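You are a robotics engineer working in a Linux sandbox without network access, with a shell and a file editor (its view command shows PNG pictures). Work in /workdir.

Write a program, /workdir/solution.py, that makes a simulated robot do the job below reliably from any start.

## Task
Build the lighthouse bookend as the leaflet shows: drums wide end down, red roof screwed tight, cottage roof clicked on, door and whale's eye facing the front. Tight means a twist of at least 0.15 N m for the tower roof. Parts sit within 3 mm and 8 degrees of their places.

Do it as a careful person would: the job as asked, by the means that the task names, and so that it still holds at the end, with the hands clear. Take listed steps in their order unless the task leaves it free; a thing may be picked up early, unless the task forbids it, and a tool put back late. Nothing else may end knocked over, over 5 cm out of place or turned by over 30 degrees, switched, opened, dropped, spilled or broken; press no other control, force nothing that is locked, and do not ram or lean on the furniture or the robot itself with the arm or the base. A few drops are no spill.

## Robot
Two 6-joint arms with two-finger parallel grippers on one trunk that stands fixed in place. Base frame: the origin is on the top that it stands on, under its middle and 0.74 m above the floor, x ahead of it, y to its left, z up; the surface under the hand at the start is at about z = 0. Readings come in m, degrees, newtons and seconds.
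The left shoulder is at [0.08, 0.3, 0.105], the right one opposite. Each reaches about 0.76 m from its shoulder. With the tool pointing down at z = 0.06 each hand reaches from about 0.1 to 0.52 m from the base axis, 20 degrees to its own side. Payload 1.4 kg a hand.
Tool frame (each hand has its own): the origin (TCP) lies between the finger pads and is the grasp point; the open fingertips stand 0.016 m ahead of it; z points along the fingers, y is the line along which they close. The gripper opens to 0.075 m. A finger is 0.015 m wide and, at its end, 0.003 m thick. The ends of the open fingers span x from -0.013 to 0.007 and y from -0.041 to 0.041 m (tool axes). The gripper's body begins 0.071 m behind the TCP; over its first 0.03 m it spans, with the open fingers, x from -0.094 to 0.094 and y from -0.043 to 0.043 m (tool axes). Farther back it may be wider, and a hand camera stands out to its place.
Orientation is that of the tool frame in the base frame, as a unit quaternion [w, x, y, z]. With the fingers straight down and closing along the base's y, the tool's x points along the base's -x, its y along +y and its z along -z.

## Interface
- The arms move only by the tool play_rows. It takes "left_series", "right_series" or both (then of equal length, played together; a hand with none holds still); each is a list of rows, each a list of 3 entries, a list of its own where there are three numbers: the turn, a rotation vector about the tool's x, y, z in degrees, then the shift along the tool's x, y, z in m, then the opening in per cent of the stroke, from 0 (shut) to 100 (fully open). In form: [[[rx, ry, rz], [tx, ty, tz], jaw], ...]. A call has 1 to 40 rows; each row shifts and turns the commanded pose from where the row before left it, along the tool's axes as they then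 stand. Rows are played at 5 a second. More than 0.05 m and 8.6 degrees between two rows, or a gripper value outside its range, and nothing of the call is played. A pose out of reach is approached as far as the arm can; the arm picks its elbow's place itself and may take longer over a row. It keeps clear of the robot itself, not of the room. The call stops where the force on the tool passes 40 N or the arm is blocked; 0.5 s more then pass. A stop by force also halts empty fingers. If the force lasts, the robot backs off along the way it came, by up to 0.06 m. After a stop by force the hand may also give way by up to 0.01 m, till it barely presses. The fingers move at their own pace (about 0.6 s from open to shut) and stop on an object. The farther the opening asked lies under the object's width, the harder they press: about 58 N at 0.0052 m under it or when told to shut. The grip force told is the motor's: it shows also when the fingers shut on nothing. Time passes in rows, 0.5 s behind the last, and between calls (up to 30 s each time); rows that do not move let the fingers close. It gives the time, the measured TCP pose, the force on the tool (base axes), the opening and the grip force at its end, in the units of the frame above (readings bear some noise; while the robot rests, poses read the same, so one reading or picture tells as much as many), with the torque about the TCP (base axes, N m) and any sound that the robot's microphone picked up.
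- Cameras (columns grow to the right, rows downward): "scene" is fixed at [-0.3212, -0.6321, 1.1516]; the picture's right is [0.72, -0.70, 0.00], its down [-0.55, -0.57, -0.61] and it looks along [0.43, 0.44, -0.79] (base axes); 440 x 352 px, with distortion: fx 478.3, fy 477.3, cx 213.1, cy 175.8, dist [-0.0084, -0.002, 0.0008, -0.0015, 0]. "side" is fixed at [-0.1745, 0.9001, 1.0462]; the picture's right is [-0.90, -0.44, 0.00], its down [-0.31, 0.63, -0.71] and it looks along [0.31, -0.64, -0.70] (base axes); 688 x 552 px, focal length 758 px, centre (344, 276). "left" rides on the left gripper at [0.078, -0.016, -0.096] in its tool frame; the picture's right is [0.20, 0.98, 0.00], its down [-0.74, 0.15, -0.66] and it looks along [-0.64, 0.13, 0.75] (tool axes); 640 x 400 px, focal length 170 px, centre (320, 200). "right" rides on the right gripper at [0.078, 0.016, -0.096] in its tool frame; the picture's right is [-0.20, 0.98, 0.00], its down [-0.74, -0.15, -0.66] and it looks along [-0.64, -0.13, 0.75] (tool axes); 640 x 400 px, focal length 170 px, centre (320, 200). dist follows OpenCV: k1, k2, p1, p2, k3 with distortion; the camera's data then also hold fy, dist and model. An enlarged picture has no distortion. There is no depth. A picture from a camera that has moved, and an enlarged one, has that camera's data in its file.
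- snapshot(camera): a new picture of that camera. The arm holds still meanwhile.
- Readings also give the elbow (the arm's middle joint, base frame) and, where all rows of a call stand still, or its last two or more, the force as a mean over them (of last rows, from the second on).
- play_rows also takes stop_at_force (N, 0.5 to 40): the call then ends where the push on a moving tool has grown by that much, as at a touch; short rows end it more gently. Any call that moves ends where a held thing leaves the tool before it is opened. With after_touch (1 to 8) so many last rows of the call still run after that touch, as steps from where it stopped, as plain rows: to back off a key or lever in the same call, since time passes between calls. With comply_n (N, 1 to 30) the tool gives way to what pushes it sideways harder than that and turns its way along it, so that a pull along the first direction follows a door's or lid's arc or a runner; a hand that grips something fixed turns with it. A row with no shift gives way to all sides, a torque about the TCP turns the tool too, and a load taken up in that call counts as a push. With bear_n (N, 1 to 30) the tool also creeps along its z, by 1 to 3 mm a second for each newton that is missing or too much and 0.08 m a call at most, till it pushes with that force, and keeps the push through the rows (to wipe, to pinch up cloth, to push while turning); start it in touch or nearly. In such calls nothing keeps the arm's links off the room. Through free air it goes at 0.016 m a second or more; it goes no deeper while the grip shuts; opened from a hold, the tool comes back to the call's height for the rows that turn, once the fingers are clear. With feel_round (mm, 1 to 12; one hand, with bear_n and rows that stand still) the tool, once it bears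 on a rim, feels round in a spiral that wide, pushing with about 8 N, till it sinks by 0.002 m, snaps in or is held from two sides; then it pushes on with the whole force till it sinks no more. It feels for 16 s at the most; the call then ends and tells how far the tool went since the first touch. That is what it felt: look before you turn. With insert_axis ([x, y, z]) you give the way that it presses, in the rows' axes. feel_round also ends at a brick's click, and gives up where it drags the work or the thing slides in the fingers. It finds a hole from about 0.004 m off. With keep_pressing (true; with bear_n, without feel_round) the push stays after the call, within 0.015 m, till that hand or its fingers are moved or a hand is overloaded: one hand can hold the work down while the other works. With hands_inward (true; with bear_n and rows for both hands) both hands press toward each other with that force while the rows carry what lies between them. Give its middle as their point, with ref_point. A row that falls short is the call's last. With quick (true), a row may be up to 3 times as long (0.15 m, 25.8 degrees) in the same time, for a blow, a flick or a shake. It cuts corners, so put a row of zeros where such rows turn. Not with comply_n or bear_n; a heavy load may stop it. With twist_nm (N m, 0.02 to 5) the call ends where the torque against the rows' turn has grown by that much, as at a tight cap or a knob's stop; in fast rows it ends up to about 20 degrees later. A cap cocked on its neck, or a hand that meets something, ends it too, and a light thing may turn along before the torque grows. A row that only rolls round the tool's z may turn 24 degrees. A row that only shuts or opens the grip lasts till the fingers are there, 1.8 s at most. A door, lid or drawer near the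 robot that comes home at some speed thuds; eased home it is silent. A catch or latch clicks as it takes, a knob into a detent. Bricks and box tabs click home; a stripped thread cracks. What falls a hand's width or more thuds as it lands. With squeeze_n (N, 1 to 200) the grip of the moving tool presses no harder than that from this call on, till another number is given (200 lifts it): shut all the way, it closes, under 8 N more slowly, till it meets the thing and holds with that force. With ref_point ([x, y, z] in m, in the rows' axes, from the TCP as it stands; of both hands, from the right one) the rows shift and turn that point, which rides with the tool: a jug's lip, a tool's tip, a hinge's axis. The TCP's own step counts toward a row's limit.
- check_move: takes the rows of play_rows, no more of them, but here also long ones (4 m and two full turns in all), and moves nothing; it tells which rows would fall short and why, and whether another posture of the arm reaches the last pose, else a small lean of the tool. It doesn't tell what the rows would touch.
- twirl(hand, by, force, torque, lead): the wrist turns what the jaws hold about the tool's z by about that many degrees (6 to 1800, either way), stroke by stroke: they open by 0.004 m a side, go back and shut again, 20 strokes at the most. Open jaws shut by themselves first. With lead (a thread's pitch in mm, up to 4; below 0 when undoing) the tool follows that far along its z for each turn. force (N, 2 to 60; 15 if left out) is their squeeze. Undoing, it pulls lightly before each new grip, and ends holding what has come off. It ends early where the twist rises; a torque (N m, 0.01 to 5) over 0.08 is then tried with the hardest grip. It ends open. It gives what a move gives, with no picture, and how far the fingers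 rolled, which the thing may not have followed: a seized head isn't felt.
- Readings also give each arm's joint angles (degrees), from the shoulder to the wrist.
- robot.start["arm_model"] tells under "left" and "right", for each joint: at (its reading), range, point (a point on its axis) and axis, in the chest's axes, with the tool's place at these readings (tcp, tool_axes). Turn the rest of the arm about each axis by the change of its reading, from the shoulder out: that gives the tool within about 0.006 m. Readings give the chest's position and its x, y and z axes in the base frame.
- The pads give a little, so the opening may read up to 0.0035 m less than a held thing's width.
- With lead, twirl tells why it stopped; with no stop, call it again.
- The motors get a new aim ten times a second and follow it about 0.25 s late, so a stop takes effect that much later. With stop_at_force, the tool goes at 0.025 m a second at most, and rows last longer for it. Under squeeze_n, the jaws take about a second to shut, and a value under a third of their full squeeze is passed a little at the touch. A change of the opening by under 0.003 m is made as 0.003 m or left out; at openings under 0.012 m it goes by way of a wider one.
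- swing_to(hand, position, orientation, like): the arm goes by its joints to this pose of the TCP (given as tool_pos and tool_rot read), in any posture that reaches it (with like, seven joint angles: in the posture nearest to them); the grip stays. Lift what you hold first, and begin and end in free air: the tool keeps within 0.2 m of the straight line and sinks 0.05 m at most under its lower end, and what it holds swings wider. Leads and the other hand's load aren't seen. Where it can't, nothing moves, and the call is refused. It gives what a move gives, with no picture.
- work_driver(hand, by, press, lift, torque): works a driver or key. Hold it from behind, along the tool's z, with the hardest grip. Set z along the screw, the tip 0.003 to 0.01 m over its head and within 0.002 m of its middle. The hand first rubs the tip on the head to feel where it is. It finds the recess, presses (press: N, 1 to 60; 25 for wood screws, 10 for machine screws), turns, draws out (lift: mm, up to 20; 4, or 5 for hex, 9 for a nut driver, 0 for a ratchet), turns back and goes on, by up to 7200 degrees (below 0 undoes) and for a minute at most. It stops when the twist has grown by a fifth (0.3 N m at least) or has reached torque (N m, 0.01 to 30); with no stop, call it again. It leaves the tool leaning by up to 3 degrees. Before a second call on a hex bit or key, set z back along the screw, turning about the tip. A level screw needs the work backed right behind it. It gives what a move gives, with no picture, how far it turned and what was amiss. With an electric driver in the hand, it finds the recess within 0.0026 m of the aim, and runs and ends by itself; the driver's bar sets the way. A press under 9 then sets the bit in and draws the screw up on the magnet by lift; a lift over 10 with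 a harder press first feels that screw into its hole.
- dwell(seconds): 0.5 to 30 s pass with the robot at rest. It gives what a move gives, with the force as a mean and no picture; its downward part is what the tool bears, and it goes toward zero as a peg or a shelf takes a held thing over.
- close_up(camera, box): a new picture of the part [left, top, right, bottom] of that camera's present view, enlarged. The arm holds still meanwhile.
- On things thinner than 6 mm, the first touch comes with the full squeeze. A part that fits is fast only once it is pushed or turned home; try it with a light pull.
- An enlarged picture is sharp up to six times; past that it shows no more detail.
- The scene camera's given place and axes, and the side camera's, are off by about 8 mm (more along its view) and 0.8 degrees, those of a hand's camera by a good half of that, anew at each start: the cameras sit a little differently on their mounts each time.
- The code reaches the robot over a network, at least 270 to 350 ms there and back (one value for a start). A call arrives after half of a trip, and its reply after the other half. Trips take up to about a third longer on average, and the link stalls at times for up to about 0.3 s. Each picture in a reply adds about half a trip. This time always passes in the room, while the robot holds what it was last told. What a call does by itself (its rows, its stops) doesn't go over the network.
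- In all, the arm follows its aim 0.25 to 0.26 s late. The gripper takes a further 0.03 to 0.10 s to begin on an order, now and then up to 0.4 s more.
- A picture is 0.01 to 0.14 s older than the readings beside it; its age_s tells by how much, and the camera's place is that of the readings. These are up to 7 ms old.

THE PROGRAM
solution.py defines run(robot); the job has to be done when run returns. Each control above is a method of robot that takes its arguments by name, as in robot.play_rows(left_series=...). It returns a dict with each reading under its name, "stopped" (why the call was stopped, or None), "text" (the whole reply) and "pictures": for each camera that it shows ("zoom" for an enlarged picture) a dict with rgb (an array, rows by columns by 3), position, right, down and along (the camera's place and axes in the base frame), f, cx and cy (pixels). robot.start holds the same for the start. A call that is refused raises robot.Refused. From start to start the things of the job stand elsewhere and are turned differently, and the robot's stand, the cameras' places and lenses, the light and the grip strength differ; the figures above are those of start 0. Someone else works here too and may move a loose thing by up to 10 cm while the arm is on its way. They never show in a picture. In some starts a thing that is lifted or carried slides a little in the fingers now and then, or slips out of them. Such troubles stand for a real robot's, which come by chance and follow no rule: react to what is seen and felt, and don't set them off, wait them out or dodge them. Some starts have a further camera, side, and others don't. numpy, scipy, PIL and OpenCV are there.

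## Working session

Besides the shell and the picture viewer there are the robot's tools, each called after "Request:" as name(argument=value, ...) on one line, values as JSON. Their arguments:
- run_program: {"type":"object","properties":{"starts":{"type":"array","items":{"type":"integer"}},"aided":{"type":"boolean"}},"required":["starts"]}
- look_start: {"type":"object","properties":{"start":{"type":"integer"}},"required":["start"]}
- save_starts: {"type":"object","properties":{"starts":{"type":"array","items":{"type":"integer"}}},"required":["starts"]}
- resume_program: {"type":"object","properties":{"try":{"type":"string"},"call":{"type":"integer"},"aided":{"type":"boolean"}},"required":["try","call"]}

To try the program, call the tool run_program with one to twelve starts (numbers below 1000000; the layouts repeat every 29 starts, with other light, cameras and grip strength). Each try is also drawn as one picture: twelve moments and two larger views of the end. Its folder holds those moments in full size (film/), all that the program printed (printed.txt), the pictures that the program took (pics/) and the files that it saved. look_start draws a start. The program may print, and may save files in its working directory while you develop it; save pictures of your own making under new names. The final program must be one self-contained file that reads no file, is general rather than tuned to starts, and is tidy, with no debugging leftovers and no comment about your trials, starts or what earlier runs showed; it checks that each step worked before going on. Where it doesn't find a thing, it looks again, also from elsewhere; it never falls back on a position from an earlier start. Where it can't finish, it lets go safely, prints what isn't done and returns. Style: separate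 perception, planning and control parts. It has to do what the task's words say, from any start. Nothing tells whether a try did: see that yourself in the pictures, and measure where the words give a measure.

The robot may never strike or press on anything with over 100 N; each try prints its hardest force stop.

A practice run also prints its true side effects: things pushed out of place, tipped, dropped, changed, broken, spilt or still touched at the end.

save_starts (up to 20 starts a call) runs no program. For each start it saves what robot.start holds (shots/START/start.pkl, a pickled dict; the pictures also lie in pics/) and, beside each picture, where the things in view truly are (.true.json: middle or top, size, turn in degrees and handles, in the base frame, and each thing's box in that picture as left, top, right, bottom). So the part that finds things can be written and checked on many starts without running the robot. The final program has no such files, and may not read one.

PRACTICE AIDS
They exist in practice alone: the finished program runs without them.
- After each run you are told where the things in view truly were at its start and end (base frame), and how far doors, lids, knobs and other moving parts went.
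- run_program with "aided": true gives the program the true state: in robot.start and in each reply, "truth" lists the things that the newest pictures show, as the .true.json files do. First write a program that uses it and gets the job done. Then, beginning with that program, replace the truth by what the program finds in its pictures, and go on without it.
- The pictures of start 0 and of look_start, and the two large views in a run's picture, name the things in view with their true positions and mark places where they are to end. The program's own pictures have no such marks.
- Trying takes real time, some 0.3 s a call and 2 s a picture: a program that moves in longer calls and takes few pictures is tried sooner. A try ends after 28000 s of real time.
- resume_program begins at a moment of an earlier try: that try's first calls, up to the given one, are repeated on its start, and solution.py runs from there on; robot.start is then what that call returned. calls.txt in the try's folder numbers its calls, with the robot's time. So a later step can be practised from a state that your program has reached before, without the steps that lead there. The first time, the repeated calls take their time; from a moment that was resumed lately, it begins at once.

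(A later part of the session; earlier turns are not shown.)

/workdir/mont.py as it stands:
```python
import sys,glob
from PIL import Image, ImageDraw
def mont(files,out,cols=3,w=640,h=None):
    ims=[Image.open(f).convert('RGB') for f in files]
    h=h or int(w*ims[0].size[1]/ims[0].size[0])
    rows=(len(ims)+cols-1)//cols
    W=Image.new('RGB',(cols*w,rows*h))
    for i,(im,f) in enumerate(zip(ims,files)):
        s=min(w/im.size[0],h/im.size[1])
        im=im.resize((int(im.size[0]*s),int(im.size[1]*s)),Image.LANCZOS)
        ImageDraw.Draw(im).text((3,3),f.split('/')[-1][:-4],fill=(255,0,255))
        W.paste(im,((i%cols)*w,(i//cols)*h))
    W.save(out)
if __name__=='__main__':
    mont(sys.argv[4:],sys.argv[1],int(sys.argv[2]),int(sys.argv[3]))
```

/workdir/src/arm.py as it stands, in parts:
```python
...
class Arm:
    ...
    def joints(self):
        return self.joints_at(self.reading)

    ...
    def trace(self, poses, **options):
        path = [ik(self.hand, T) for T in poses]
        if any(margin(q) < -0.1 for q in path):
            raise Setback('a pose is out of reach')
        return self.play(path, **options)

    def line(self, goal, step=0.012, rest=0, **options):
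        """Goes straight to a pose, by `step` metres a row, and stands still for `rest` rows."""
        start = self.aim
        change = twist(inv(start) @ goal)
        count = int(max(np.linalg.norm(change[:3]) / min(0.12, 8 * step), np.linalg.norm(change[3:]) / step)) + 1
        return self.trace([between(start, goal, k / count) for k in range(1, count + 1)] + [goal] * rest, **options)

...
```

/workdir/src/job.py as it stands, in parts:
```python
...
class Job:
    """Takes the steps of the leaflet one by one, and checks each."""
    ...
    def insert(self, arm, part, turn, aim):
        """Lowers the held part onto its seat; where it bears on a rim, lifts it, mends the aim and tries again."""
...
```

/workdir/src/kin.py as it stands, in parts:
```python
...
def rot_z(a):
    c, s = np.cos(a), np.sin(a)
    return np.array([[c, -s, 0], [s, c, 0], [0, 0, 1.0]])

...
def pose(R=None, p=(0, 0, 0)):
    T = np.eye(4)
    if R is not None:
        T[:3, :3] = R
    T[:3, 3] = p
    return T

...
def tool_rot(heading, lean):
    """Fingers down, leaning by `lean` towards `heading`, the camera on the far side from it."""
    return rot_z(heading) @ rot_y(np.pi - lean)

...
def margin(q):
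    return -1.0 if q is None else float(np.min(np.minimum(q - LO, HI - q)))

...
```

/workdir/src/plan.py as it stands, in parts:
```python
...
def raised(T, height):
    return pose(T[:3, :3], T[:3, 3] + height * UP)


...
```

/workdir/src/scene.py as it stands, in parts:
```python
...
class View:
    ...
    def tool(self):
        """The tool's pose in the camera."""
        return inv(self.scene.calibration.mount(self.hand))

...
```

Request:
run_program(starts=[3,32,40,58,1,2], aided=true)

```text
start 3: the program ran to its end; ended at 558 s after 410 calls; force stops 0; side effects: none; picture: runs/026_start3/film.png
truly, at the start (base frame, m): bookend base middle [0.392, 0.256, 0.083], turned -80.0 degrees; rock disc middle [0.156, 0.269, 0.007], turned 75.0 degrees; large red drum middle [0.355, 0.615, 0.018], turned -90.0 degrees; large white drum middle [0.339, 0.52, 0.018], turned 153.0 degrees; small red drum middle [0.355, 0.445, 0.016], turned -90.0 degrees; small white drum middle [0.265, 0.615, 0.016], turned -90.0 degrees; gallery disc middle [0.236, 0.741, 0.006], turned 145.0 degrees; lantern drum middle [0.445, 0.487, 0.016], turned -90.0 degrees; toy cottage middle [0.185, -0.03, 0.023], turned -79.0 degrees; toy whale middle [0.208, -0.145, 0.027], turned -79.0 degrees; tower roof middle [0.445, 0.573, 0.022], turned -90.0 degrees; cottage roof middle [0.293, -0.009, 0.017], turned -79.0 degrees; tower tray middle [0.355, 0.53, 0.006], turned -90.0 degrees; island tray middle [0.275, -0.074, 0.01], turned -79.0 degrees
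truly, at the end (base frame, m): bookend base middle [0.392, 0.256, 0.083], turned -80.0 degrees; rock disc middle [0.156, 0.269, 0.007], turned 75.0 degrees; large red drum middle [0.355, 0.615, 0.018], turned -90.0 degrees; large white drum middle [0.339, 0.52, 0.018], turned 153.0 degrees; small red drum middle [0.355, 0.445, 0.016], turned -90.0 degrees; small white drum middle [0.265, 0.615, 0.016], turned -90.0 degrees; gallery disc middle [0.236, 0.741, 0.006], turned 145.0 degrees; lantern drum middle [0.445, 0.487, 0.016], turned -90.0 degrees; toy cottage middle [0.429, 0.195, 0.041], turned -81.0 degrees; toy whale middle [0.362, 0.208, 0.031], turned -80.0 degrees; tower roof middle [0.445, 0.573, 0.022], turned -90.0 degrees; cottage roof middle [0.429, 0.195, 0.061], turned -81.0 degrees; tower tray middle [0.355, 0.53, 0.006], turned -90.0 degrees
Setback: the rock disc cannot be reached
Setback: the rock disc cannot be reached
Setback: the rock disc cannot be reached
Setback: the rock disc cannot be reached
Setback: the rock disc cannot be reached
Setback: the rock disc cannot be reached
Setback: the rock disc cannot be reached
Setback: the rock disc cannot be reached
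Setback: the rock disc cannot be reached
Setback: the rock disc cannot be reached
Stopped: a step has failed too often
Not done: the rock disc is not in place; the large red drum is not in place; the large white drum is not in place; the small red drum is not in place; the small white drum is not in place; the gallery disc is not in place; the lantern drum is not in place; the tower roof is not in place; the tower roof is not tight

start 32: the program ran to its end; ended at 853 s after 610 calls; force stops 0; side effects: none; picture: runs/026_start32/film.png
truly, at the start (base frame, m): bookend base middle [0.392, 0.256, 0.083], turned -80.0 degrees; rock disc middle [0.156, 0.269, 0.007], turned 75.0 degrees; large red drum middle [0.355, 0.615, 0.018], turned -90.0 degrees; large white drum middle [0.339, 0.52, 0.018], turned 153.0 degrees; small red drum middle [0.355, 0.445, 0.016], turned -90.0 degrees; small white drum middle [0.265, 0.615, 0.016], turned -90.0 degrees; gallery disc middle [0.236, 0.741, 0.006], turned 145.0 degrees; lantern drum middle [0.445, 0.487, 0.016], turned -90.0 degrees; toy cottage middle [0.185, -0.03, 0.023], turned -79.0 degrees; toy whale middle [0.208, -0.145, 0.027], turned -79.0 degrees; tower roof middle [0.445, 0.573, 0.022], turned -90.0 degrees; cottage roof middle [0.293, -0.009, 0.017], turned -79.0 degrees; tower tray middle [0.355, 0.53, 0.006], turned -90.0 degrees; island tray middle [0.275, -0.074, 0.01], turned -79.0 degrees
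truly, at the end (base frame, m): bookend base middle [0.392, 0.256, 0.083], turned -80.0 degrees; rock disc middle [0.156, 0.269, 0.007], turned 75.0 degrees; large red drum middle [0.355, 0.615, 0.018], turned -90.0 degrees; large white drum middle [0.339, 0.52, 0.018], turned 153.0 degrees; small red drum middle [0.355, 0.445, 0.016], turned -90.0 degrees; small white drum middle [0.265, 0.615, 0.016], turned -90.0 degrees; gallery disc middle [0.236, 0.741, 0.006], turned 145.0 degrees; lantern drum middle [0.445, 0.487, 0.016], turned -90.0 degrees; toy cottage middle [0.429, 0.195, 0.041], turned -81.0 degrees; toy whale middle [0.362, 0.208, 0.031], turned -80.0 degrees; tower roof middle [0.445, 0.573, 0.022], turned -90.0 degrees; cottage roof middle [0.429, 0.195, 0.061], turned -80.0 degrees; tower tray middle [0.355, 0.53, 0.006], turned -90.0 degrees
Setback: the whale does not go onto its seat
Setback: the cottage does not go onto its seat
Setback: the rock disc cannot be reached
Setback: the rock disc cannot be reached
Setback: the rock disc cannot be reached
Setback: the rock disc cannot be reached
Setback: the rock disc cannot be reached
Setback: the rock disc cannot be reached
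Setback: the rock disc cannot be reached
Setback: the rock disc cannot be reached
Setback: the rock disc cannot be reached
Setback: the rock disc cannot be reached
Stopped: a step has failed too often
Not done: the rock disc is not in place; the large red drum is not in place; the large white drum is not in place; the small red drum is not in place; the small white drum is not in place; the gallery disc is not in place; the lantern drum is not in place; the tower roof is not in place; the tower roof is not tight

start 40: the program ran to its end; ended at 1054 s after 740 calls; force stops 0; side effects: none; picture: runs/026_start40/film.png
truly, at the start (base frame, m): bookend base middle [0.248, 0.124, 0.083], turned -161.0 degrees; rock disc middle [0.172, 0.305, 0.007], turned -40.0 degrees; large red drum middle [0.288, 0.544, 0.018], turned -94.0 degrees; large white drum middle [0.281, 0.459, 0.018], turned -94.0 degrees; small red drum middle [0.275, 0.375, 0.016], turned -94.0 degrees; small white drum middle [0.218, 0.566, 0.016], turned -5.0 degrees; gallery disc middle [0.104, 0.502, 0.006], turned -6.0 degrees; lantern drum middle [0.368, 0.41, 0.016], turned -94.0 degrees; toy cottage middle [0.231, -0.076, 0.023], turned -93.0 degrees; toy whale middle [0.249, -0.133, 0.025], turned 26.0 degrees; tower roof middle [0.374, 0.496, 0.022], turned -94.0 degrees; cottage roof middle [0.359, -0.104, 0.017], turned -114.0 degrees; lighthouse bookend leaflet middle [0.611, 0.259, 0.133], turned -88.0 degrees; island tray middle [0.307, -0.141, 0.01], turned -93.0 degrees; tower tray middle [0.281, 0.459, 0.006], turned -94.0 degrees
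truly, at the end (base frame, m): bookend base middle [0.248, 0.124, 0.083], turned -161.0 degrees; rock disc middle [0.275, 0.114, 0.031], turned 93.0 degrees; large red drum middle [0.274, 0.114, 0.05], turned 179.0 degrees; large white drum middle [0.275, 0.114, 0.074], turned -166.0 degrees; small red drum middle [0.275, 0.114, 0.096], turned -91.0 degrees; small white drum middle [0.274, 0.114, 0.116], turned -151.0 degrees; gallery disc middle [0.274, 0.114, 0.131], turned -47.0 degrees; lantern drum middle [0.275, 0.114, 0.147], turned -149.0 degrees; toy cottage middle [0.194, 0.078, 0.041], turned -161.0 degrees; toy whale middle [0.195, 0.146, 0.031], turned -161.0 degrees; tower roof middle [0.275, 0.114, 0.172], turned -169.0 degrees; cottage roof middle [0.194, 0.078, 0.061], turned -162.0 degrees; tower tray middle [0.281, 0.459, 0.006], turned -94.0 degrees; island tray middle [0.307, -0.141, 0.01], turned -93.0 degrees
The bookend is built.

start 58: the program ran to its end; ended at 1127 s after 786 calls; force stops 0; side effects: none; picture: runs/026_start58/film.png
truly, at the start (base frame, m): bookend base middle [0.381, -0.058, 0.083], turned 99.0 degrees; rock disc middle [0.166, 0.26, 0.007], turned 73.0 degrees; large red drum middle [0.355, 0.315, 0.018], turned -90.0 degrees; large white drum middle [0.355, 0.23, 0.018], turned -90.0 degrees; small red drum middle [0.336, 0.129, 0.016], turned 65.0 degrees; small white drum middle [0.265, 0.315, 0.016], turned -90.0 degrees; gallery disc middle [0.371, 0.453, 0.006], turned 93.0 degrees; lantern drum middle [0.445, 0.187, 0.016], turned -90.0 degrees; toy cottage middle [0.258, -0.284, 0.023], turned -101.0 degrees; toy whale middle [0.234, -0.399, 0.027], turned -101.0 degrees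; tower roof middle [0.445, 0.273, 0.022], turned -90.0 degrees; cottage roof middle [0.365, -0.306, 0.017], turned -101.0 degrees; tower tray middle [0.355, 0.23, 0.006], turned -90.0 degrees; island tray middle [0.324, -0.359, 0.01], turned -101.0 degrees; lighthouse bookend leaflet middle [0.625, -0.048, 0.133], turned -91.0 degrees
truly, at the end (base frame, m): bookend base middle [0.384, -0.057, 0.083], turned 99.0 degrees; rock disc middle [0.166, 0.26, 0.007], turned 73.0 degrees; large red drum middle [0.355, 0.315, 0.018], turned -90.0 degrees; large white drum middle [0.355, 0.23, 0.018], turned -90.0 degrees; small red drum middle [0.336, 0.129, 0.016], turned 65.0 degrees; small white drum middle [0.265, 0.315, 0.016], turned -90.0 degrees; gallery disc middle [0.371, 0.453, 0.006], turned 93.0 degrees; lantern drum middle [0.445, 0.187, 0.016], turned -90.0 degrees; toy cottage middle [0.309, -0.282, 0.023], turned -103.0 degrees; toy whale middle [0.415, -0.01, 0.031], turned 99.0 degrees; tower roof middle [0.445, 0.273, 0.022], turned -90.0 degrees; cottage roof middle [0.365, -0.306, 0.017], turned -101.0 degrees; island tray middle [0.324, -0.359, 0.01], turned -101.0 degrees; tower tray middle [0.355, 0.23, 0.006], turned -90.0 degrees
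Setback: the cottage is nowhere to be seen
Setback: the cottage is nowhere to be seen
Setback: the cottage is nowhere to be seen
Setback: the cottage is nowhere to be seen
Setback: the cottage is nowhere to be seen
Setback: the cottage is nowhere to be seen
Setback: the cottage is nowhere to be seen
Setback: the cottage is nowhere to be seen
Setback: the cottage is nowhere to be seen
Setback: the cottage is nowhere to be seen
Stopped: a step has failed too often
Not done: the cottage is not in place; the cottage roof is not in place; the rock disc is not in place; the large red drum is not in place; the large white drum is not in place; the small red drum is not in place; the small white drum is not in place; the gallery disc is not in place; the lantern drum is not in place; the tower roof is not in place; the tower roof is not tight

start 1: the program ran to its end; ended at 925 s after 659 calls; force stops 0; side effects: none; picture: runs/026_start1/film.png
truly, at the start (base frame, m): bookend base middle [0.202, -0.072, 0.083], turned 157.0 degrees; rock disc middle [0.479, -0.075, 0.007], turned -76.0 degrees; large red drum middle [0.348, 0.325, 0.018], turned -100.0 degrees; large white drum middle [0.334, 0.241, 0.018], turned -100.0 degrees; small red drum middle [0.319, 0.157, 0.016], turned -100.0 degrees; small white drum middle [0.259, 0.34, 0.016], turned -100.0 degrees; gallery disc middle [0.245, 0.256, 0.012], turned -100.0 degrees; lantern drum middle [0.415, 0.183, 0.016], turned -100.0 degrees; toy cottage middle [0.211, -0.341, 0.023], turned -107.0 degrees; toy whale middle [0.245, -0.404, 0.025], turned 13.0 degrees; tower roof middle [0.424, 0.284, 0.022], turned 66.0 degrees; cottage roof middle [0.355, -0.327, 0.017], turned -128.0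 degrees; tower tray middle [0.334, 0.241, 0.006], turned -100.0 degrees; island tray middle [0.315, -0.38, 0.01], turned -81.0 degrees; lighthouse bookend leaflet middle [0.631, -0.058, 0.133], turned -90.0 degrees
truly, at the end (base frame, m): bookend base middle [0.201, -0.073, 0.083], turned 157.0 degrees; rock disc middle [0.214, -0.098, 0.031], turned -57.0 degrees; large red drum middle [0.214, -0.098, 0.05], turned 163.0 degrees; large white drum middle [0.214, -0.098, 0.074], turned -107.0 degrees; small red drum middle [0.214, -0.098, 0.096], turned -107.0 degrees; small white drum middle [0.214, -0.098, 0.116], turned -138.0 degrees; gallery disc middle [0.214, -0.098, 0.131], turned 162.0 degrees; lantern drum middle [0.214, -0.098, 0.147], turned -169.0 degrees; toy cottage middle [0.13, -0.071, 0.041], turned 157.0 degrees; toy whale middle [0.177, -0.021, 0.031], turned 157.0 degrees; tower roof middle [0.214, -0.098, 0.172], turned -14.0 degrees; cottage roof middle [0.13, -0.071, 0.061], turned -23.0 degrees; island tray middle [0.315, -0.38, 0.01], turned -81.0 degrees; tower tray middle [0.334, 0.241, 0.006], turned -100.0 degrees
The bookend is built.

start 2: the program ran to its end; ended at 1222 s after 806 calls; force stops 0; side effects: none; picture: runs/026_start2/film.png
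truly, at the start (base frame, m): bookend base middle [0.163, -0.056, 0.083], turned 80.0 degrees; rock disc middle [0.14, 0.131, 0.007], turned 141.0 degrees; large red drum middle [0.369, 0.317, 0.018], turned -14.0 degrees; large white drum middle [0.355, 0.23, 0.018], turned -90.0 degrees; small red drum middle [0.355, 0.145, 0.016], turned -90.0 degrees; small white drum middle [0.265, 0.315, 0.016], turned -90.0 degrees; gallery disc middle [0.333, -0.005, 0.006], turned 111.0 degrees; lantern drum middle [0.456, 0.202, 0.016], turned -161.0 degrees; toy cottage middle [0.208, -0.328, 0.023], turned -82.0 degrees; toy whale middle [0.225, -0.445, 0.027], turned -82.0 degrees; tower roof middle [0.445, 0.273, 0.022], turned -90.0 degrees; cottage roof middle [0.317, -0.313, 0.017], turned -82.0 degrees; tower tray middle [0.355, 0.23, 0.006], turned -90.0 degrees; island tray middle [0.296, -0.376, 0.01], turned -82.0 degrees; lighthouse bookend leaflet middle [0.624, -0.05, 0.133], turned -90.0 degrees
truly, at the end (base frame, m): bookend base middle [0.163, -0.056, 0.083], turned 80.0 degrees; rock disc middle [0.14, 0.131, 0.007], turned 141.0 degrees; large red drum middle [0.369, 0.317, 0.018], turned -14.0 degrees; large white drum middle [0.355, 0.23, 0.018], turned -90.0 degrees; small red drum middle [0.355, 0.145, 0.016], turned -90.0 degrees; small white drum middle [0.265, 0.315, 0.016], turned -90.0 degrees; gallery disc middle [0.333, -0.005, 0.006], turned 111.0 degrees; lantern drum middle [0.456, 0.202, 0.016], turned -161.0 degrees; toy cottage middle [0.208, -0.328, 0.023], turned -82.0 degrees; toy whale middle [0.208, -0.021, 0.031], turned 80.0 degrees; tower roof middle [0.445, 0.273, 0.022], turned -90.0 degrees; cottage roof middle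 [0.317, -0.313, 0.017], turned -82.0 degrees; island tray middle [0.296, -0.376, 0.01], turned -82.0 degrees; tower tray middle [0.355, 0.23, 0.006], turned -90.0 degrees
Setback: the cottage is nowhere to be seen
Setback: the cottage is nowhere to be seen
Setback: the cottage is nowhere to be seen
Setback: the cottage is nowhere to be seen
Setback: the cottage is nowhere to be seen
Setback: the cottage is nowhere to be seen
Setback: the cottage is nowhere to be seen
Setback: the cottage is nowhere to be seen
Setback: the cottage is nowhere to be seen
Setback: the cottage is nowhere to be seen
Stopped: a step has failed too often
Not done: the cottage is not in place; the cottage roof is not in place; the rock disc is not in place; the large red drum is not in place; the large white drum is not in place; the small red drum is not in place; the small white drum is not in place; the gallery disc is not in place; the lantern drum is not in place; the tower roof is not in place; the tower roof is not tight
```

```bash
cd /workdir; N=3 ./sm 026; W=150 ./lg 026_start58 | grep -B12 -m1 "SETBACK"; W=150 ./lg 026_start2 | grep -B12 -m1 "SETBACK"; W=150 ./lg 026_start32 | grep -E "aim|pressed|SETB" | head -40
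```

```text
== 026_start1 picks 11 aims 36 strokes 14 end  657  917.5
== 026_start2 picks 1 aims 4 strokes 0 end  806 1220.3
 127  165.0 HUNT cottage [ 0.2  -0.32  0.  ]
 187  258.0 SETBACK the cottage is nowhere to be seen
 189  258.0 HUNT base None
== 026_start3 picks 14 aims 13 strokes 0 end  407  546.2
 246  309.2 SETBACK the rock disc cannot be reached
 252  314.6 HUNT rock disc [0.13 0.27 0.  ]
 266  335.8 SETBACK the rock disc cannot be reached
== 026_start32 picks 16 aims 33 strokes 0 end  607  840.7
 178  233.4 SETBACK the whale does not go onto its seat
 268  348.9 SETBACK the cottage does not go onto its seat
 449  595.4 SETBACK the rock disc cannot be reached
== 026_start40 picks 15 aims 42 strokes 11 end  738 1045.2
== 026_start58 picks 2 aims 3 strokes 0 end  786 1125.4
 114  152.1 HUNT cottage [ 0.32 -0.28  0.01]
 173  239.9 SETBACK the cottage is nowhere to be seen
 176  239.9 HUNT base None
 125 169.1 survey right True 0.98 [ 0.46 0.51 -0.84 -0.99 1.53 -0.35]
 129 176.2 survey right True 0.79 [ 0.42 0.51 -0.86 -0.98 1.56 -0.4 ]
 135 188.5 survey left True 0.95 [ 0.36 0.04 -0.27 0.59 1.31 0.88]
 139 194.6 survey left True 0.97 [ 0.25 0.07 -0.31 0.63 1.36 0.85]
 143 199.5 survey left True 0.93 [ 0.44 0.03 -0.34 0.69 1.16 1.02]
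 148 204.4 survey left True None [ 0.44 0.03 -0.34 0.69 1.16 1.02]
 152 211.3 survey left True None [ 0.44 0.03 -0.34 0.69 1.16 1.02]
 156 217.6 survey right True 0.98 [ 0.35 0.52 -0.89 -0.96 1.55 -0.38]
 160 223.8 survey right True 0.97 [ 0.35 0.54 -0.93 -0.9 1.55 -0.4 ]
 164 228.7 survey right True 0.97 [ 0.36 0.57 -1. -0.88 1.55 -0.41]
 168 233.6 survey right True None [ 0.36 0.57 -1. -0.88 1.55 -0.41]
 173 239.9 survey right True None [ 0.36 0.57 -1. -0.88 1.55 -0.41]
 173 239.9 SETBACK the cottage is nowhere to be seen
 139 181.6 survey right True None [0.52 0.23 0.93 1.51 0.18 2.63]
 143 190.3 survey right True 0.79 [0.48 0.21 0.91 1.51 0.23 2.59]
 149 203.4 survey left True 0.91 [0.51 0.11 0.72 2.7 1.05 0.74]
 153 209.7 survey left True 0.89 [0.53 0.11 0.71 2.69 1.07 0.77]
 159 214.8 survey left True None [0.53 0.11 0.71 2.69 1.07 0.77]
 163 221.7 survey left True 0.96 [0.65 0.15 0.69 2.73 0.88 0.77]
 167 228.3 survey left True None [0.65 0.15 0.69 2.73 0.88 0.77]
 171 234.8 survey right True 0.93 [0.51 0.19 0.9 1.53 0.23 2.54]
 175 241.0 survey right True 0.86 [0.52 0.14 0.94 1.47 0.21 2.53]
 179 246.1 survey right True None [0.52 0.14 0.94 1.47 0.21 2.53]
 183 251.4 survey right True 0.78 [0.62 0.11 0.93 1.57 0.27 2.7 ]
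 187 258.0 survey right True None [0.62 0.11 0.93 1.57 0.27 2.7 ]
 187 258.0 SETBACK the cottage is nowhere to be seen
 124 153.3 aim 0.94 [0.6 0.0 0.3 deg | -2.8 6.3 37.0 mm] entry 12 T [0.368, 0.212, 0.067] -80.0
 127 156.4 aim 0.86 [-0.1 0.6 -0.0 deg | -1.4 -0.7 18.9 mm] entry 12 T [0.361, 0.209, 0.049] -80.0
 132 165.7 aim 0.91 [1.2 0.2 0.2 deg | 1.0 1.8 12.6 mm] entry 12 T [0.364, 0.207, 0.043] -80.0
 137 171.5 aim 0.94 [0.5 0.2 0.1 deg | 0.2 0.1 19.6 mm] entry 12 T [0.362, 0.207, 0.05] -80.0
 142 179.8 aim 0.94 [-1.5 -19.1 -0.2 deg | 3.2 -0.9 3.9 mm] entry 12 T [0.362, 0.208, 0.031] -80.0
 144 184.4 pressed 8 [2.7 0.1 9.6]
 147 185.7 aim 0.91 [-1.1 -19.7 0.0 deg | 3.2 -0.8 3.9 mm] entry 12 T [0.362, 0.208, 0.031] -80.0
 148 189.8 pressed 16 [ 0.1 -1.4 15.2]
 151 191.1 aim 0.94 [-3.4 -23.7 -0.9 deg | 3.1 -2.5 5.5 mm] entry 12 T [0.362, 0.208, 0.031] -80.0
 152 196.1 pressed 24 [-3.1 0.5 23.3]
 155 197.3 aim 0.93 [-3.4 -23.8 -1.0 deg | 3.0 -2.8 5.5 mm] entry 12 T [0.362, 0.208, 0.031] -80.0
 159 203.5 aim 0.97 [-3.3 -5.0 -0.9 deg | -0.6 -2.0 19.1 mm] entry 12 T [0.363, 0.207, 0.044] -80.0
 165 212.2 aim 0.86 [1.0 1.0 -0.4 deg | -0.4 -3.3 18.9 mm] entry 12 T [0.361, 0.205, 0.044] -78.0
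 171 218.8 aim 0.97 [4.8 14.0 0.3 deg | -0.8 5.0 18.3 mm] entry 12 T [0.366, 0.206, 0.045] -78.0
 176 229.0 aim 0.98 [1.6 10.0 1.2 deg | -5.9 5.2 14.4 mm] entry 12 T [0.366, 0.211, 0.044] -79.0
 178 233.4 SETBACK the whale does not go onto its seat
 188 242.7 aim 0.93 [1.0 -0.6 0.2 deg | -1.5 3.6 38.9 mm] entry 12 T [0.365, 0.21, 0.07] -80.0
 191 246.0 aim 0.95 [0.5 -0.2 0.1 deg | -0.4 1.5 21.1 mm] entry 12 T [0.363, 0.208, 0.052] -80.0
 195 250.6 aim 0.92 [0.2 0.1 0.1 deg | -0.1 -0.2 3.9 mm] entry 12 T [0.362, 0.208, 0.034] -80.0
 197 255.3 pressed 8 [ 0.3 0.8 11.3]
 200 256.6 aim 0.93 [0.1 0.5 0.2 deg | -0.3 -0.2 0.8 mm] entry 12 T [0.362, 0.208, 0.031] -80.0
 228 290.3 aim 0.95 [3.0 -0.5 -0.1 deg | 1.9 2.2 33.1 mm] entry 11 T [0.43, 0.194, 0.073] -80.0
 231 293.5 aim 0.92 [0.9 -0.2 -0.2 deg | 2.5 -0.9 20.5 mm] entry 11 T [0.428, 0.193, 0.061] -80.0
 236 301.6 aim 0.90 [0.4 -0.6 0.1 deg | -1.3 -1.9 11.7 mm] entry 11 T [0.426, 0.197, 0.053] -80.0
 241 307.9 aim 0.93 [0.9 -0.7 0.1 deg | 0.5 2.4 19.6 mm] entry 11 T [0.431, 0.196, 0.06] -80.0
 246 316.4 aim 0.91 [0.2 -0.4 0.3 deg | -2.2 -4.4 11.6 mm] entry 11 T [0.424, 0.197, 0.053] -80.0
 251 322.2 aim 0.88 [1.0 -0.7 0.3 deg | 0.1 0.9 21.3 mm] entry 11 T [0.43, 0.196, 0.061] -80.0
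 256 330.4 aim 0.91 [0.2 -0.4 0.4 deg | -1.0 -2.9 11.6 mm] entry 11 T [0.426, 0.196, 0.053] -80.0
 261 336.4 aim 0.93 [0.2 -0.2 0.1 deg | 0.1 -1.7 17.3 mm] entry 11 T [0.427, 0.195, 0.057] -80.0
 266 344.8 aim 0.93 [-0.0 -0.3 -0.0 deg | -0.4 -1.9 11.6 mm] entry 11 T [0.427, 0.196, 0.053] -80.0
 268 348.9 SETBACK the cottage does not go onto its seat
 341 445.1 aim 0.93 [-0.0 -2.0 -0.3 deg | 0.2 0.4 34.9 mm] entry 11 T [0.429, 0.196, 0.076] -80.0
 344 448.2 aim 0.89 [-0.1 0.3 -0.4 deg | -0.3 -1.1 18.9 mm] entry 11 T [0.428, 0.196, 0.059] -80.0
 349 456.2 aim 0.89 [-0.6 0.4 -0.6 deg | 0.5 -0.2 0.8 mm] entry 11 T [0.429, 0.195, 0.041] -81.0
 420 556.7 aim 0.90 [0.3 -0.7 -0.6 deg | -1.4 1.0 34.2 mm] entry 6 T [0.43, 0.197, 0.094] -80.0
 423 559.8 aim 0.90 [0.3 -0.1 -0.2 deg | 0.3 1.3 17.1 mm] entry 6 T [0.431, 0.195, 0.077] -80.0
 428 568.0 aim 0.84 [0.3 0.0 -0.3 deg | 0.5 0.1 2.0 mm] entry 6 T [0.429, 0.195, 0.062] -80.0
 430 572.7 pressed 6 [ 2.6 -1.1 7.3]
 433 573.9 aim 0.83 [0.2 -0.0 -0.3 deg | 0.2 -0.5 2.2 mm] entry 6 T [0.429, 0.195, 0.062] -80.0
 434 578.2 pressed 22 [-2.2 1.4 17.7]
```

```bash
cd /workdir && W=150 ./lg 026_start58 100 130;  W=150 ./lg 026_start2 120 140; W=150 ./lg 026_start2 0 80 | tail -4; ls runs/026_start58 | grep -m8 cottage | tr '\n' ' '; ls runs/026_start2 | grep -m8 cottage | tr '\n' ' '; python mont.py /tmp/m.png 3 640 $(ls runs/026_start58/*look_cottage.jpg | head -3) $(ls runs/026_start2/*look_cottage.jpg | head -3) $(ls runs/026_start32/*near_whale.jpg | sed -n '5p;6p;8p')
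```

```text
 100 132.0 near whale 0.97 0.76 [0.1 0.4 0.2 deg | -0.4 0.1 0.2 mm]
 100 132.0 aim 0.95 [0.2 0.5 0.4 deg | -0.5 0.3 0.7 mm] entry 12 T [0.415, -0.01, 0.031] 99.0
 105 137.8 near whale 0.93 0.88 [0.4 0.2 0.5 deg | -0.0 0.1 0.3 mm]
 105 137.8 SEAT whale 0.88 0.93 [0.4 0.2 0.5 deg | -0.0 0.1 0.3 mm] true [0.415, -0.01, 0.031] 99.0
 105 137.8 PICK cottage right 10 0 1.07
 113 152.1 look cottage 0.22 False [0.2 -0.9 -0.4 deg | -10.3 33.5 1.2 mm] true [0.309, -0.282, 0.023] -103.0
 114 152.1 HUNT cottage [ 0.32 -0.28 0.01]
 117 159.6 survey right True 0.93 [ 0.5 0.52 -0.85 -0.99 1.47 -0.3 ]
 121 163.5 survey right True 0.97 [ 0.48 0.55 -0.92 -0.95 1.48 -0.31]
 125 169.1 survey right True 0.98 [ 0.46 0.51 -0.84 -0.99 1.53 -0.35]
 129 176.2 survey right True 0.79 [ 0.42 0.51 -0.86 -0.98 1.56 -0.4 ]
 120 159.3 pressed 8 [1.6 3.6 8. ]
 123 160.6 near whale 0.96 0.74 [0.0 0.1 -0.0 deg | -0.1 -0.0 0.0 mm]
 123 160.6 aim 0.96 [-0.1 0.4 -0.1 deg | -0.1 0.2 1.0 mm] entry 12 T [0.208, -0.021, 0.031] 79.0
 127 165.0 near whale 0.90 0.89 [0.3 0.3 0.0 deg | 0.2 0.3 0.5 mm]
 127 165.0 SEAT whale 0.94 0.90 [0.3 0.3 0.0 deg | 0.2 0.3 0.5 mm] true [0.208, -0.021, 0.031] 80.0
 127 165.0 HUNT cottage [ 0.2 -0.32 0. ]
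 131 170.4 survey right True 0.92 [0.52 0.23 0.93 1.51 0.18 2.63]
 135 176.5 survey right True None [0.52 0.23 0.93 1.51 0.18 2.63]
 139 181.6 survey right True None [0.52 0.23 0.93 1.51 0.18 2.63]
 52 64.6 survey left True None [0.01 0.17 0.73 2.56 1.06 0.24]
 64 77.8 survey right True 0.96 [-0.47 0.08 0.79 1.16 0.28 0.97]
 72 89.4 survey right True 0.90 [-0.4 0.06 0.82 1.11 0.29 0.99]
 78 97.2 survey right True None [-0.4 0.06 0.82 1.11 0.29 0.99]
d011_look_cottage.jpg d012_look_cottage.jpg d013_look_cottage.jpg ls: cannot access 'runs/026_start2/*look_cottage.jpg': No such file or directory
```

View /tmp/m.png

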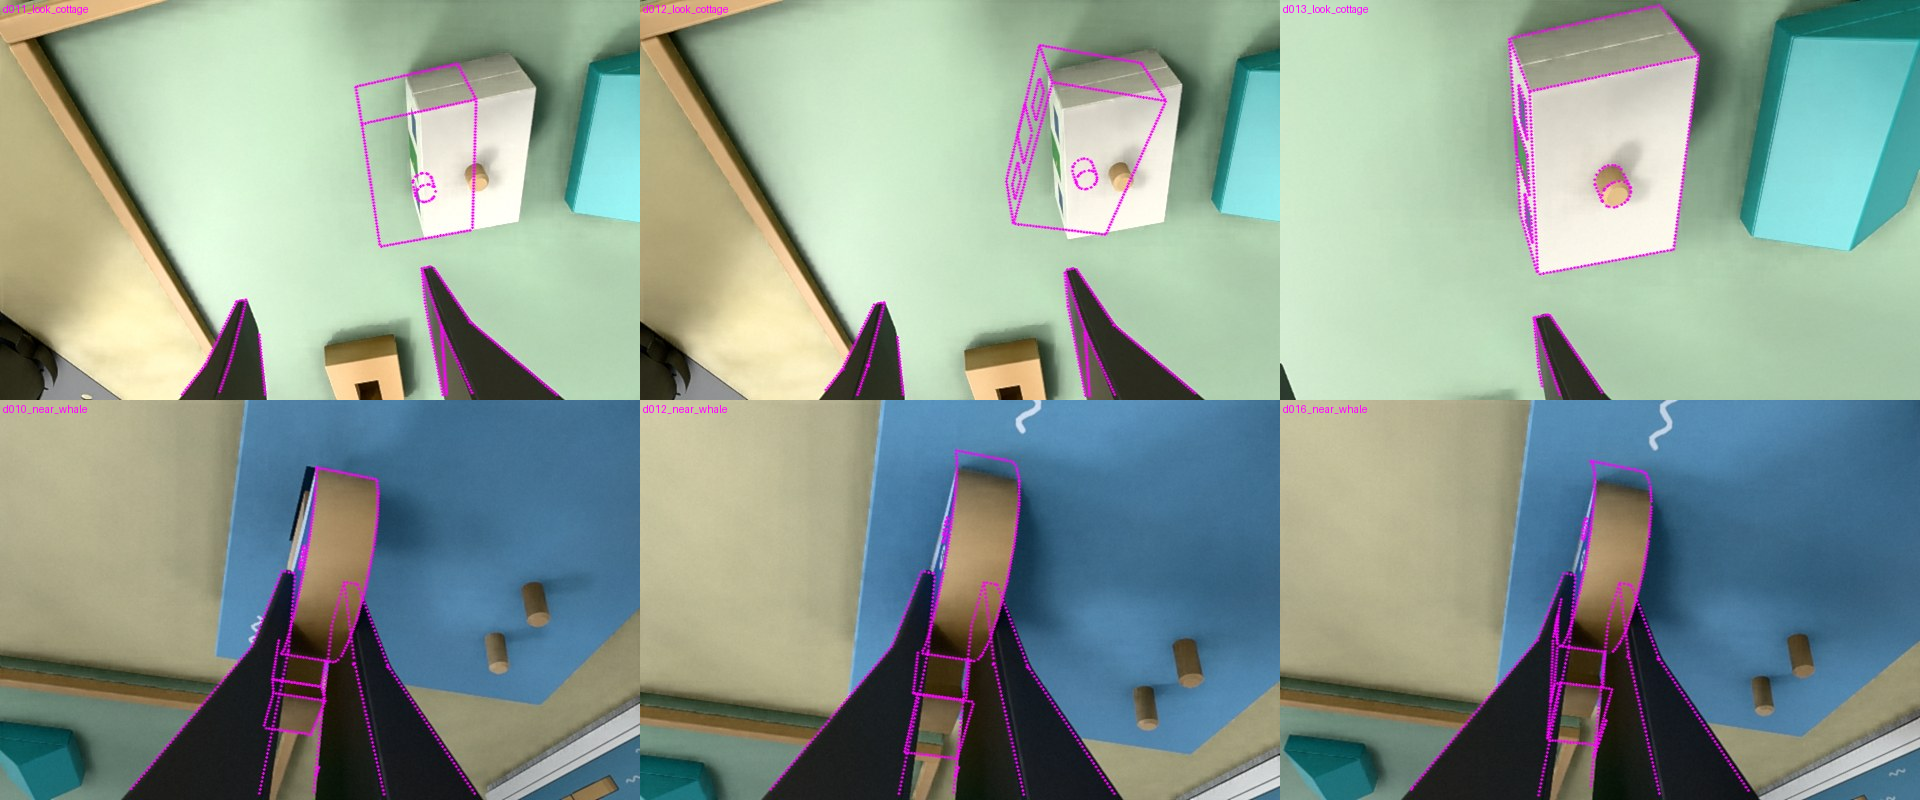

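```bash
cd /workdir && cat > solution.py <<'E'
import sys; sys.path.insert(0,'/workdir/src')
from job import *
def run(robot):
    job=Job(robot); arm=job.arms['left']; out=[]; rng=np.random.default_rng(1)
    heading = arm.joints[0]
    arm.line(pose(tool_rot(heading, 0.5), arm.tool[:3, 3] + rot_z(heading) @ [-0.03, 0, 0.12]), 0.02)
    def res(): return (arm.tool-arm.aim)[:3,3]*1e3
    for T in (pose(tool_rot(-.3,.35),[.38,.25,.215]),pose(tool_rot(1.2,.1),[.27,.3,.2])):
        arm.line(raised(T,.01),0.02)
        for rep in range(5):
            for mode in 'ABCD':
                off=np.append(rng.normal(0,.003,2),0)
                arm.line(pose(None,off)@raised(T,.017),0.005,rest=1)
                arm.line(T,0.005,rest=1); r1=res()
                if mode=='A': arm.line(raised(T,-.007),0.003)
                if mode=='B': arm.line(raised(T,-.007),0.001)
                if mode=='C': arm.trace([pose(None,(.003*(1-k/14))*rot_z(k*np.pi/2.5)[:,0])@raised(T,-.007*k/14) for k in range(1,15)])
                if mode=='D': arm.line(T,rest=5)
                r2=res()
                arm.line(arm.aim,rest=3); r3=res()
                out.append((mode,r1,r2,r3))
    import pickle; pickle.dump(out,open('res.pkl','wb'))
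E
```

```text
(no output)
```

Request:
run_program(starts=[32,0,1])

```text
start 32: the program crashed; ended at 165 s after 82 calls; force stops 0; side effects: none; picture: runs/027_start32/film.png
truly, at the start (base frame, m): bookend base middle [0.392, 0.256, 0.083], turned -80.0 degrees; rock disc middle [0.156, 0.269, 0.007], turned 75.0 degrees; large red drum middle [0.355, 0.615, 0.018], turned -90.0 degrees; large white drum middle [0.339, 0.52, 0.018], turned 153.0 degrees; small red drum middle [0.355, 0.445, 0.016], turned -90.0 degrees; small white drum middle [0.265, 0.615, 0.016], turned -90.0 degrees; gallery disc middle [0.236, 0.741, 0.006], turned 145.0 degrees; lantern drum middle [0.445, 0.487, 0.016], turned -90.0 degrees; toy cottage middle [0.185, -0.03, 0.023], turned -79.0 degrees; toy whale middle [0.208, -0.145, 0.027], turned -79.0 degrees; tower roof middle [0.445, 0.573, 0.022], turned -90.0 degrees; cottage roof middle [0.293, -0.009, 0.017], turned -79.0 degrees; tower tray middle [0.355, 0.53, 0.006], turned -90.0 degrees; island tray middle [0.275, -0.074, 0.01], turned -79.0 degrees
truly, at the end (base frame, m): bookend base middle [0.392, 0.256, 0.083], turned -80.0 degrees; rock disc middle [0.156, 0.269, 0.007], turned 75.0 degrees; large red drum middle [0.355, 0.615, 0.018], turned -90.0 degrees; large white drum middle [0.339, 0.52, 0.018], turned 153.0 degrees; small red drum middle [0.355, 0.445, 0.016], turned -90.0 degrees; small white drum middle [0.265, 0.615, 0.016], turned -90.0 degrees; gallery disc middle [0.236, 0.741, 0.006], turned 145.0 degrees; lantern drum middle [0.445, 0.487, 0.016], turned -90.0 degrees; toy cottage middle [0.185, -0.03, 0.023], turned -79.0 degrees; toy whale middle [0.208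, -0.145, 0.027], turned -79.0 degrees; tower roof middle [0.445, 0.573, 0.022], turned -90.0 degrees; cottage roof middle [0.293, -0.009, 0.017], turned -79.0 degrees; lighthouse bookend leaflet middle [0.625, 0.25, 0.133], turned -91.0 degrees; island tray middle [0.275, -0.074, 0.01], turned -79.0 degrees; tower tray middle [0.355, 0.53, 0.006], turned -90.0 degrees
Traceback (most recent call last):
  File "solution.py", line 9, in run
    arm.line(raised(T,.01),0.02)
    ~~~~~~~~^^^^^^^^^^^^^^^^^^^^
  File "/workdir/src/arm.py", line 124, in line
    return self.trace([between(start, goal, k / count) for k in range(1, count + 1)] + [goal] * rest, **options)
           ~~~~~~~~~~^^^^^^^^^^^^^^^^^^^^^^^^^^^^^^^^^^^^^^^^^^^^^^^^^^^^^^^^^^^^^^^^^^^^^^^^^^^^^^^^^^^^^^^^^^^
  File "/workdir/src/arm.py", line 116, in trace
    raise Setback('a pose is out of reach')
arm.Setback: a pose is out of reach

start 0: the program crashed; ended at 157 s after 82 calls; force stops 0; side effects: none; picture: runs/027_start0/film.png
truly, at the start (base frame, m): bookend base middle [0.381, -0.058, 0.083], turned 99.0 degrees; rock disc middle [0.166, 0.26, 0.007], turned 73.0 degrees; large red drum middle [0.355, 0.315, 0.018], turned -90.0 degrees; large white drum middle [0.355, 0.23, 0.018], turned -90.0 degrees; small red drum middle [0.336, 0.129, 0.016], turned 65.0 degrees; small white drum middle [0.265, 0.315, 0.016], turned -90.0 degrees; gallery disc middle [0.371, 0.453, 0.006], turned 93.0 degrees; lantern drum middle [0.445, 0.187, 0.016], turned -90.0 degrees; toy cottage middle [0.258, -0.284, 0.023], turned -101.0 degrees; toy whale middle [0.234, -0.399, 0.027], turned -101.0 degrees; tower roof middle [0.445, 0.273, 0.022], turned -90.0 degrees; cottage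 roof middle [0.365, -0.306, 0.017], turned -101.0 degrees; tower tray middle [0.355, 0.23, 0.006], turned -90.0 degrees; island tray middle [0.324, -0.359, 0.01], turned -101.0 degrees; lighthouse bookend leaflet middle [0.625, -0.048, 0.133], turned -91.0 degrees
truly, at the end (base frame, m): bookend base middle [0.381, -0.058, 0.083], turned 99.0 degrees; rock disc middle [0.166, 0.26, 0.007], turned 73.0 degrees; large red drum middle [0.355, 0.315, 0.018], turned -90.0 degrees; large white drum middle [0.355, 0.23, 0.018], turned -90.0 degrees; small red drum middle [0.336, 0.129, 0.016], turned 65.0 degrees; small white drum middle [0.265, 0.315, 0.016], turned -90.0 degrees; gallery disc middle [0.371, 0.453, 0.006], turned 93.0 degrees; lantern drum middle [0.445, 0.187, 0.016], turned -90.0 degrees; toy cottage middle [0.258, -0.284, 0.023], turned -101.0 degrees; toy whale middle [0.234, -0.399, 0.027], turned -101.0 degrees; tower roof middle [0.445, 0.273, 0.022], turned -90.0 degrees; cottage roof middle [0.365, -0.306, 0.017], turned -101.0 degrees; island tray middle [0.324, -0.359, 0.01], turned -101.0 degrees; tower tray middle [0.355, 0.23, 0.006], turned -90.0 degrees; lighthouse bookend leaflet middle [0.625, -0.048, 0.133], turned -91.0 degrees
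Traceback (most recent call last):
  File "solution.py", line 9, in run
    arm.line(raised(T,.01),0.02)
    ~~~~~~~~^^^^^^^^^^^^^^^^^^^^
  File "/workdir/src/arm.py", line 124, in line
    return self.trace([between(start, goal, k / count) for k in range(1, count + 1)] + [goal] * rest, **options)
           ~~~~~~~~~~^^^^^^^^^^^^^^^^^^^^^^^^^^^^^^^^^^^^^^^^^^^^^^^^^^^^^^^^^^^^^^^^^^^^^^^^^^^^^^^^^^^^^^^^^^^
  File "/workdir/src/arm.py", line 116, in trace
    raise Setback('a pose is out of reach')
arm.Setback: a pose is out of reach

start 1: the program crashed; ended at 160 s after 82 calls; force stops 0; side effects: none; picture: runs/027_start1/film.png
truly, at the start (base frame, m): bookend base middle [0.202, -0.072, 0.083], turned 157.0 degrees; rock disc middle [0.479, -0.075, 0.007], turned -76.0 degrees; large red drum middle [0.348, 0.325, 0.018], turned -100.0 degrees; large white drum middle [0.334, 0.241, 0.018], turned -100.0 degrees; small red drum middle [0.319, 0.157, 0.016], turned -100.0 degrees; small white drum middle [0.259, 0.34, 0.016], turned -100.0 degrees; gallery disc middle [0.245, 0.256, 0.012], turned -100.0 degrees; lantern drum middle [0.415, 0.183, 0.016], turned -100.0 degrees; toy cottage middle [0.211, -0.341, 0.023], turned -107.0 degrees; toy whale middle [0.245, -0.404, 0.025], turned 13.0 degrees; tower roof middle [0.424, 0.284, 0.022], turned 66.0 degrees; cottage roof middle [0.355, -0.327, 0.017], turned -128.0 degrees; tower tray middle [0.334, 0.241, 0.006], turned -100.0 degrees; island tray middle [0.315, -0.38, 0.01], turned -81.0 degrees; lighthouse bookend leaflet middle [0.631, -0.058, 0.133], turned -90.0 degrees
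truly, at the end (base frame, m): bookend base middle [0.202, -0.072, 0.083], turned 157.0 degrees; rock disc middle [0.479, -0.075, 0.007], turned -76.0 degrees; large red drum middle [0.348, 0.325, 0.018], turned -100.0 degrees; large white drum middle [0.334, 0.241, 0.018], turned -100.0 degrees; small red drum middle [0.319, 0.157, 0.016], turned -100.0 degrees; small white drum middle [0.259, 0.34, 0.016], turned -100.0 degrees; gallery disc middle [0.245, 0.256, 0.012], turned -100.0 degrees; lantern drum middle [0.415, 0.183, 0.016], turned -100.0 degrees; toy cottage middle [0.211, -0.341, 0.023], turned -107.0 degrees; toy whale middle [0.245, -0.404, 0.025], turned 13.0 degrees; tower roof middle [0.424, 0.284, 0.022], turned 66.0 degrees; cottage roof middle [0.355, -0.327, 0.017], turned -128.0 degrees; island tray middle [0.315, -0.38, 0.01], turned -81.0 degrees; tower tray middle [0.334, 0.241, 0.006], turned -100.0 degrees; lighthouse bookend leaflet middle [0.631, -0.058, 0.133], turned -90.0 degrees
Traceback (most recent call last):
  File "solution.py", line 9, in run
    arm.line(raised(T,.01),0.02)
    ~~~~~~~~^^^^^^^^^^^^^^^^^^^^
  File "/workdir/src/arm.py", line 124, in line
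    return self.trace([between(start, goal, k / count) for k in range(1, count + 1)] + [goal] * rest, **options)
           ~~~~~~~~~~^^^^^^^^^^^^^^^^^^^^^^^^^^^^^^^^^^^^^^^^^^^^^^^^^^^^^^^^^^^^^^^^^^^^^^^^^^^^^^^^^^^^^^^^^^^
  File "/workdir/src/arm.py", line 116, in trace
    raise Setback('a pose is out of reach')
arm.Setback: a pose is out of reach
```

```bash
cd /workdir && sed -i 's/pose(tool_rot(1.2,.1),\[.27,.3,.2\])/pose(tool_rot(.6,.3),[.27,.36,.2])/; s/^    import pickle; pickle.dump/                import pickle; pickle.dump/' solution.py && python -c "
import sys; sys.path.insert(0,'src')
from job import *
print([margin(ik('left',raised(pose(tool_rot(.6,.3),[.27,.36,.2]),h))) for h in (-.007,.02)])"
```

```text
[0.18274908715137195, 0.07830912177914207]
```

Request:
run_program(starts=[32,0], aided=true)

```text
start 32: the program ran to its end; ended at 324 s after 163 calls; force stops 0; side effects: none; picture: runs/028_start32/film.png
truly, at the start (base frame, m): bookend base middle [0.392, 0.256, 0.083], turned -80.0 degrees; rock disc middle [0.156, 0.269, 0.007], turned 75.0 degrees; large red drum middle [0.355, 0.615, 0.018], turned -90.0 degrees; large white drum middle [0.339, 0.52, 0.018], turned 153.0 degrees; small red drum middle [0.355, 0.445, 0.016], turned -90.0 degrees; small white drum middle [0.265, 0.615, 0.016], turned -90.0 degrees; gallery disc middle [0.236, 0.741, 0.006], turned 145.0 degrees; lantern drum middle [0.445, 0.487, 0.016], turned -90.0 degrees; toy cottage middle [0.185, -0.03, 0.023], turned -79.0 degrees; toy whale middle [0.208, -0.145, 0.027], turned -79.0 degrees; tower roof middle [0.445, 0.573, 0.022], turned -90.0 degrees; cottage roof middle [0.293, -0.009, 0.017], turned -79.0 degrees;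 tower tray middle [0.355, 0.53, 0.006], turned -90.0 degrees; island tray middle [0.275, -0.074, 0.01], turned -79.0 degrees
truly, at the end (base frame, m): bookend base middle [0.392, 0.256, 0.083], turned -80.0 degrees; rock disc middle [0.156, 0.269, 0.007], turned 75.0 degrees; large red drum middle [0.355, 0.615, 0.018], turned -90.0 degrees; large white drum middle [0.339, 0.52, 0.018], turned 153.0 degrees; small red drum middle [0.355, 0.445, 0.016], turned -90.0 degrees; small white drum middle [0.265, 0.615, 0.016], turned -90.0 degrees; gallery disc middle [0.236, 0.741, 0.006], turned 145.0 degrees; lantern drum middle [0.445, 0.487, 0.016], turned -90.0 degrees; toy cottage middle [0.185, -0.03, 0.023], turned -79.0 degrees; toy whale middle [0.208, -0.145, 0.027], turned -79.0 degrees; tower roof middle [0.445, 0.573, 0.022], turned -90.0 degrees; cottage roof middle [0.293, -0.009, 0.017], turned -79.0 degrees; tower tray middle [0.355, 0.53, 0.006], turned -90.0 degrees; island tray middle [0.275, -0.074, 0.01], turned -79.0 degrees; lighthouse bookend leaflet middle [0.625, 0.25, 0.133], turned -91.0 degrees

start 0: the program ran to its end; ended at 313 s after 163 calls; force stops 0; side effects: none; picture: runs/028_start0/film.png
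truly, at the start (base frame, m): bookend base middle [0.381, -0.058, 0.083], turned 99.0 degrees; rock disc middle [0.166, 0.26, 0.007], turned 73.0 degrees; large red drum middle [0.355, 0.315, 0.018], turned -90.0 degrees; large white drum middle [0.355, 0.23, 0.018], turned -90.0 degrees; small red drum middle [0.336, 0.129, 0.016], turned 65.0 degrees; small white drum middle [0.265, 0.315, 0.016], turned -90.0 degrees; gallery disc middle [0.371, 0.453, 0.006], turned 93.0 degrees; lantern drum middle [0.445, 0.187, 0.016], turned -90.0 degrees; toy cottage middle [0.258, -0.284, 0.023], turned -101.0 degrees; toy whale middle [0.234, -0.399, 0.027], turned -101.0 degrees; tower roof middle [0.445, 0.273, 0.022], turned -90.0 degrees; cottage roof middle [0.365, -0.306, 0.017], turned -101.0 degrees; tower tray middle [0.355, 0.23, 0.006], turned -90.0 degrees; island tray middle [0.324, -0.359, 0.01], turned -101.0 degrees; lighthouse bookend leaflet middle [0.625, -0.048, 0.133], turned -91.0 degrees
truly, at the end (base frame, m): bookend base middle [0.381, -0.058, 0.083], turned 99.0 degrees; rock disc middle [0.166, 0.26, 0.007], turned 73.0 degrees; large red drum middle [0.355, 0.315, 0.018], turned -90.0 degrees; large white drum middle [0.355, 0.23, 0.018], turned -90.0 degrees; small red drum middle [0.336, 0.129, 0.016], turned 65.0 degrees; small white drum middle [0.265, 0.315, 0.016], turned -90.0 degrees; gallery disc middle [0.371, 0.453, 0.006], turned 93.0 degrees; lantern drum middle [0.445, 0.187, 0.016], turned -90.0 degrees; toy cottage middle [0.258, -0.284, 0.023], turned -101.0 degrees; toy whale middle [0.234, -0.399, 0.027], turned -101.0 degrees; tower roof middle [0.445, 0.273, 0.022], turned -90.0 degrees; cottage roof middle [0.365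, -0.306, 0.017], turned -101.0 degrees; island tray middle [0.324, -0.359, 0.01], turned -101.0 degrees; tower tray middle [0.355, 0.23, 0.006], turned -90.0 degrees; lighthouse bookend leaflet middle [0.625, -0.048, 0.133], turned -91.0 degrees
```

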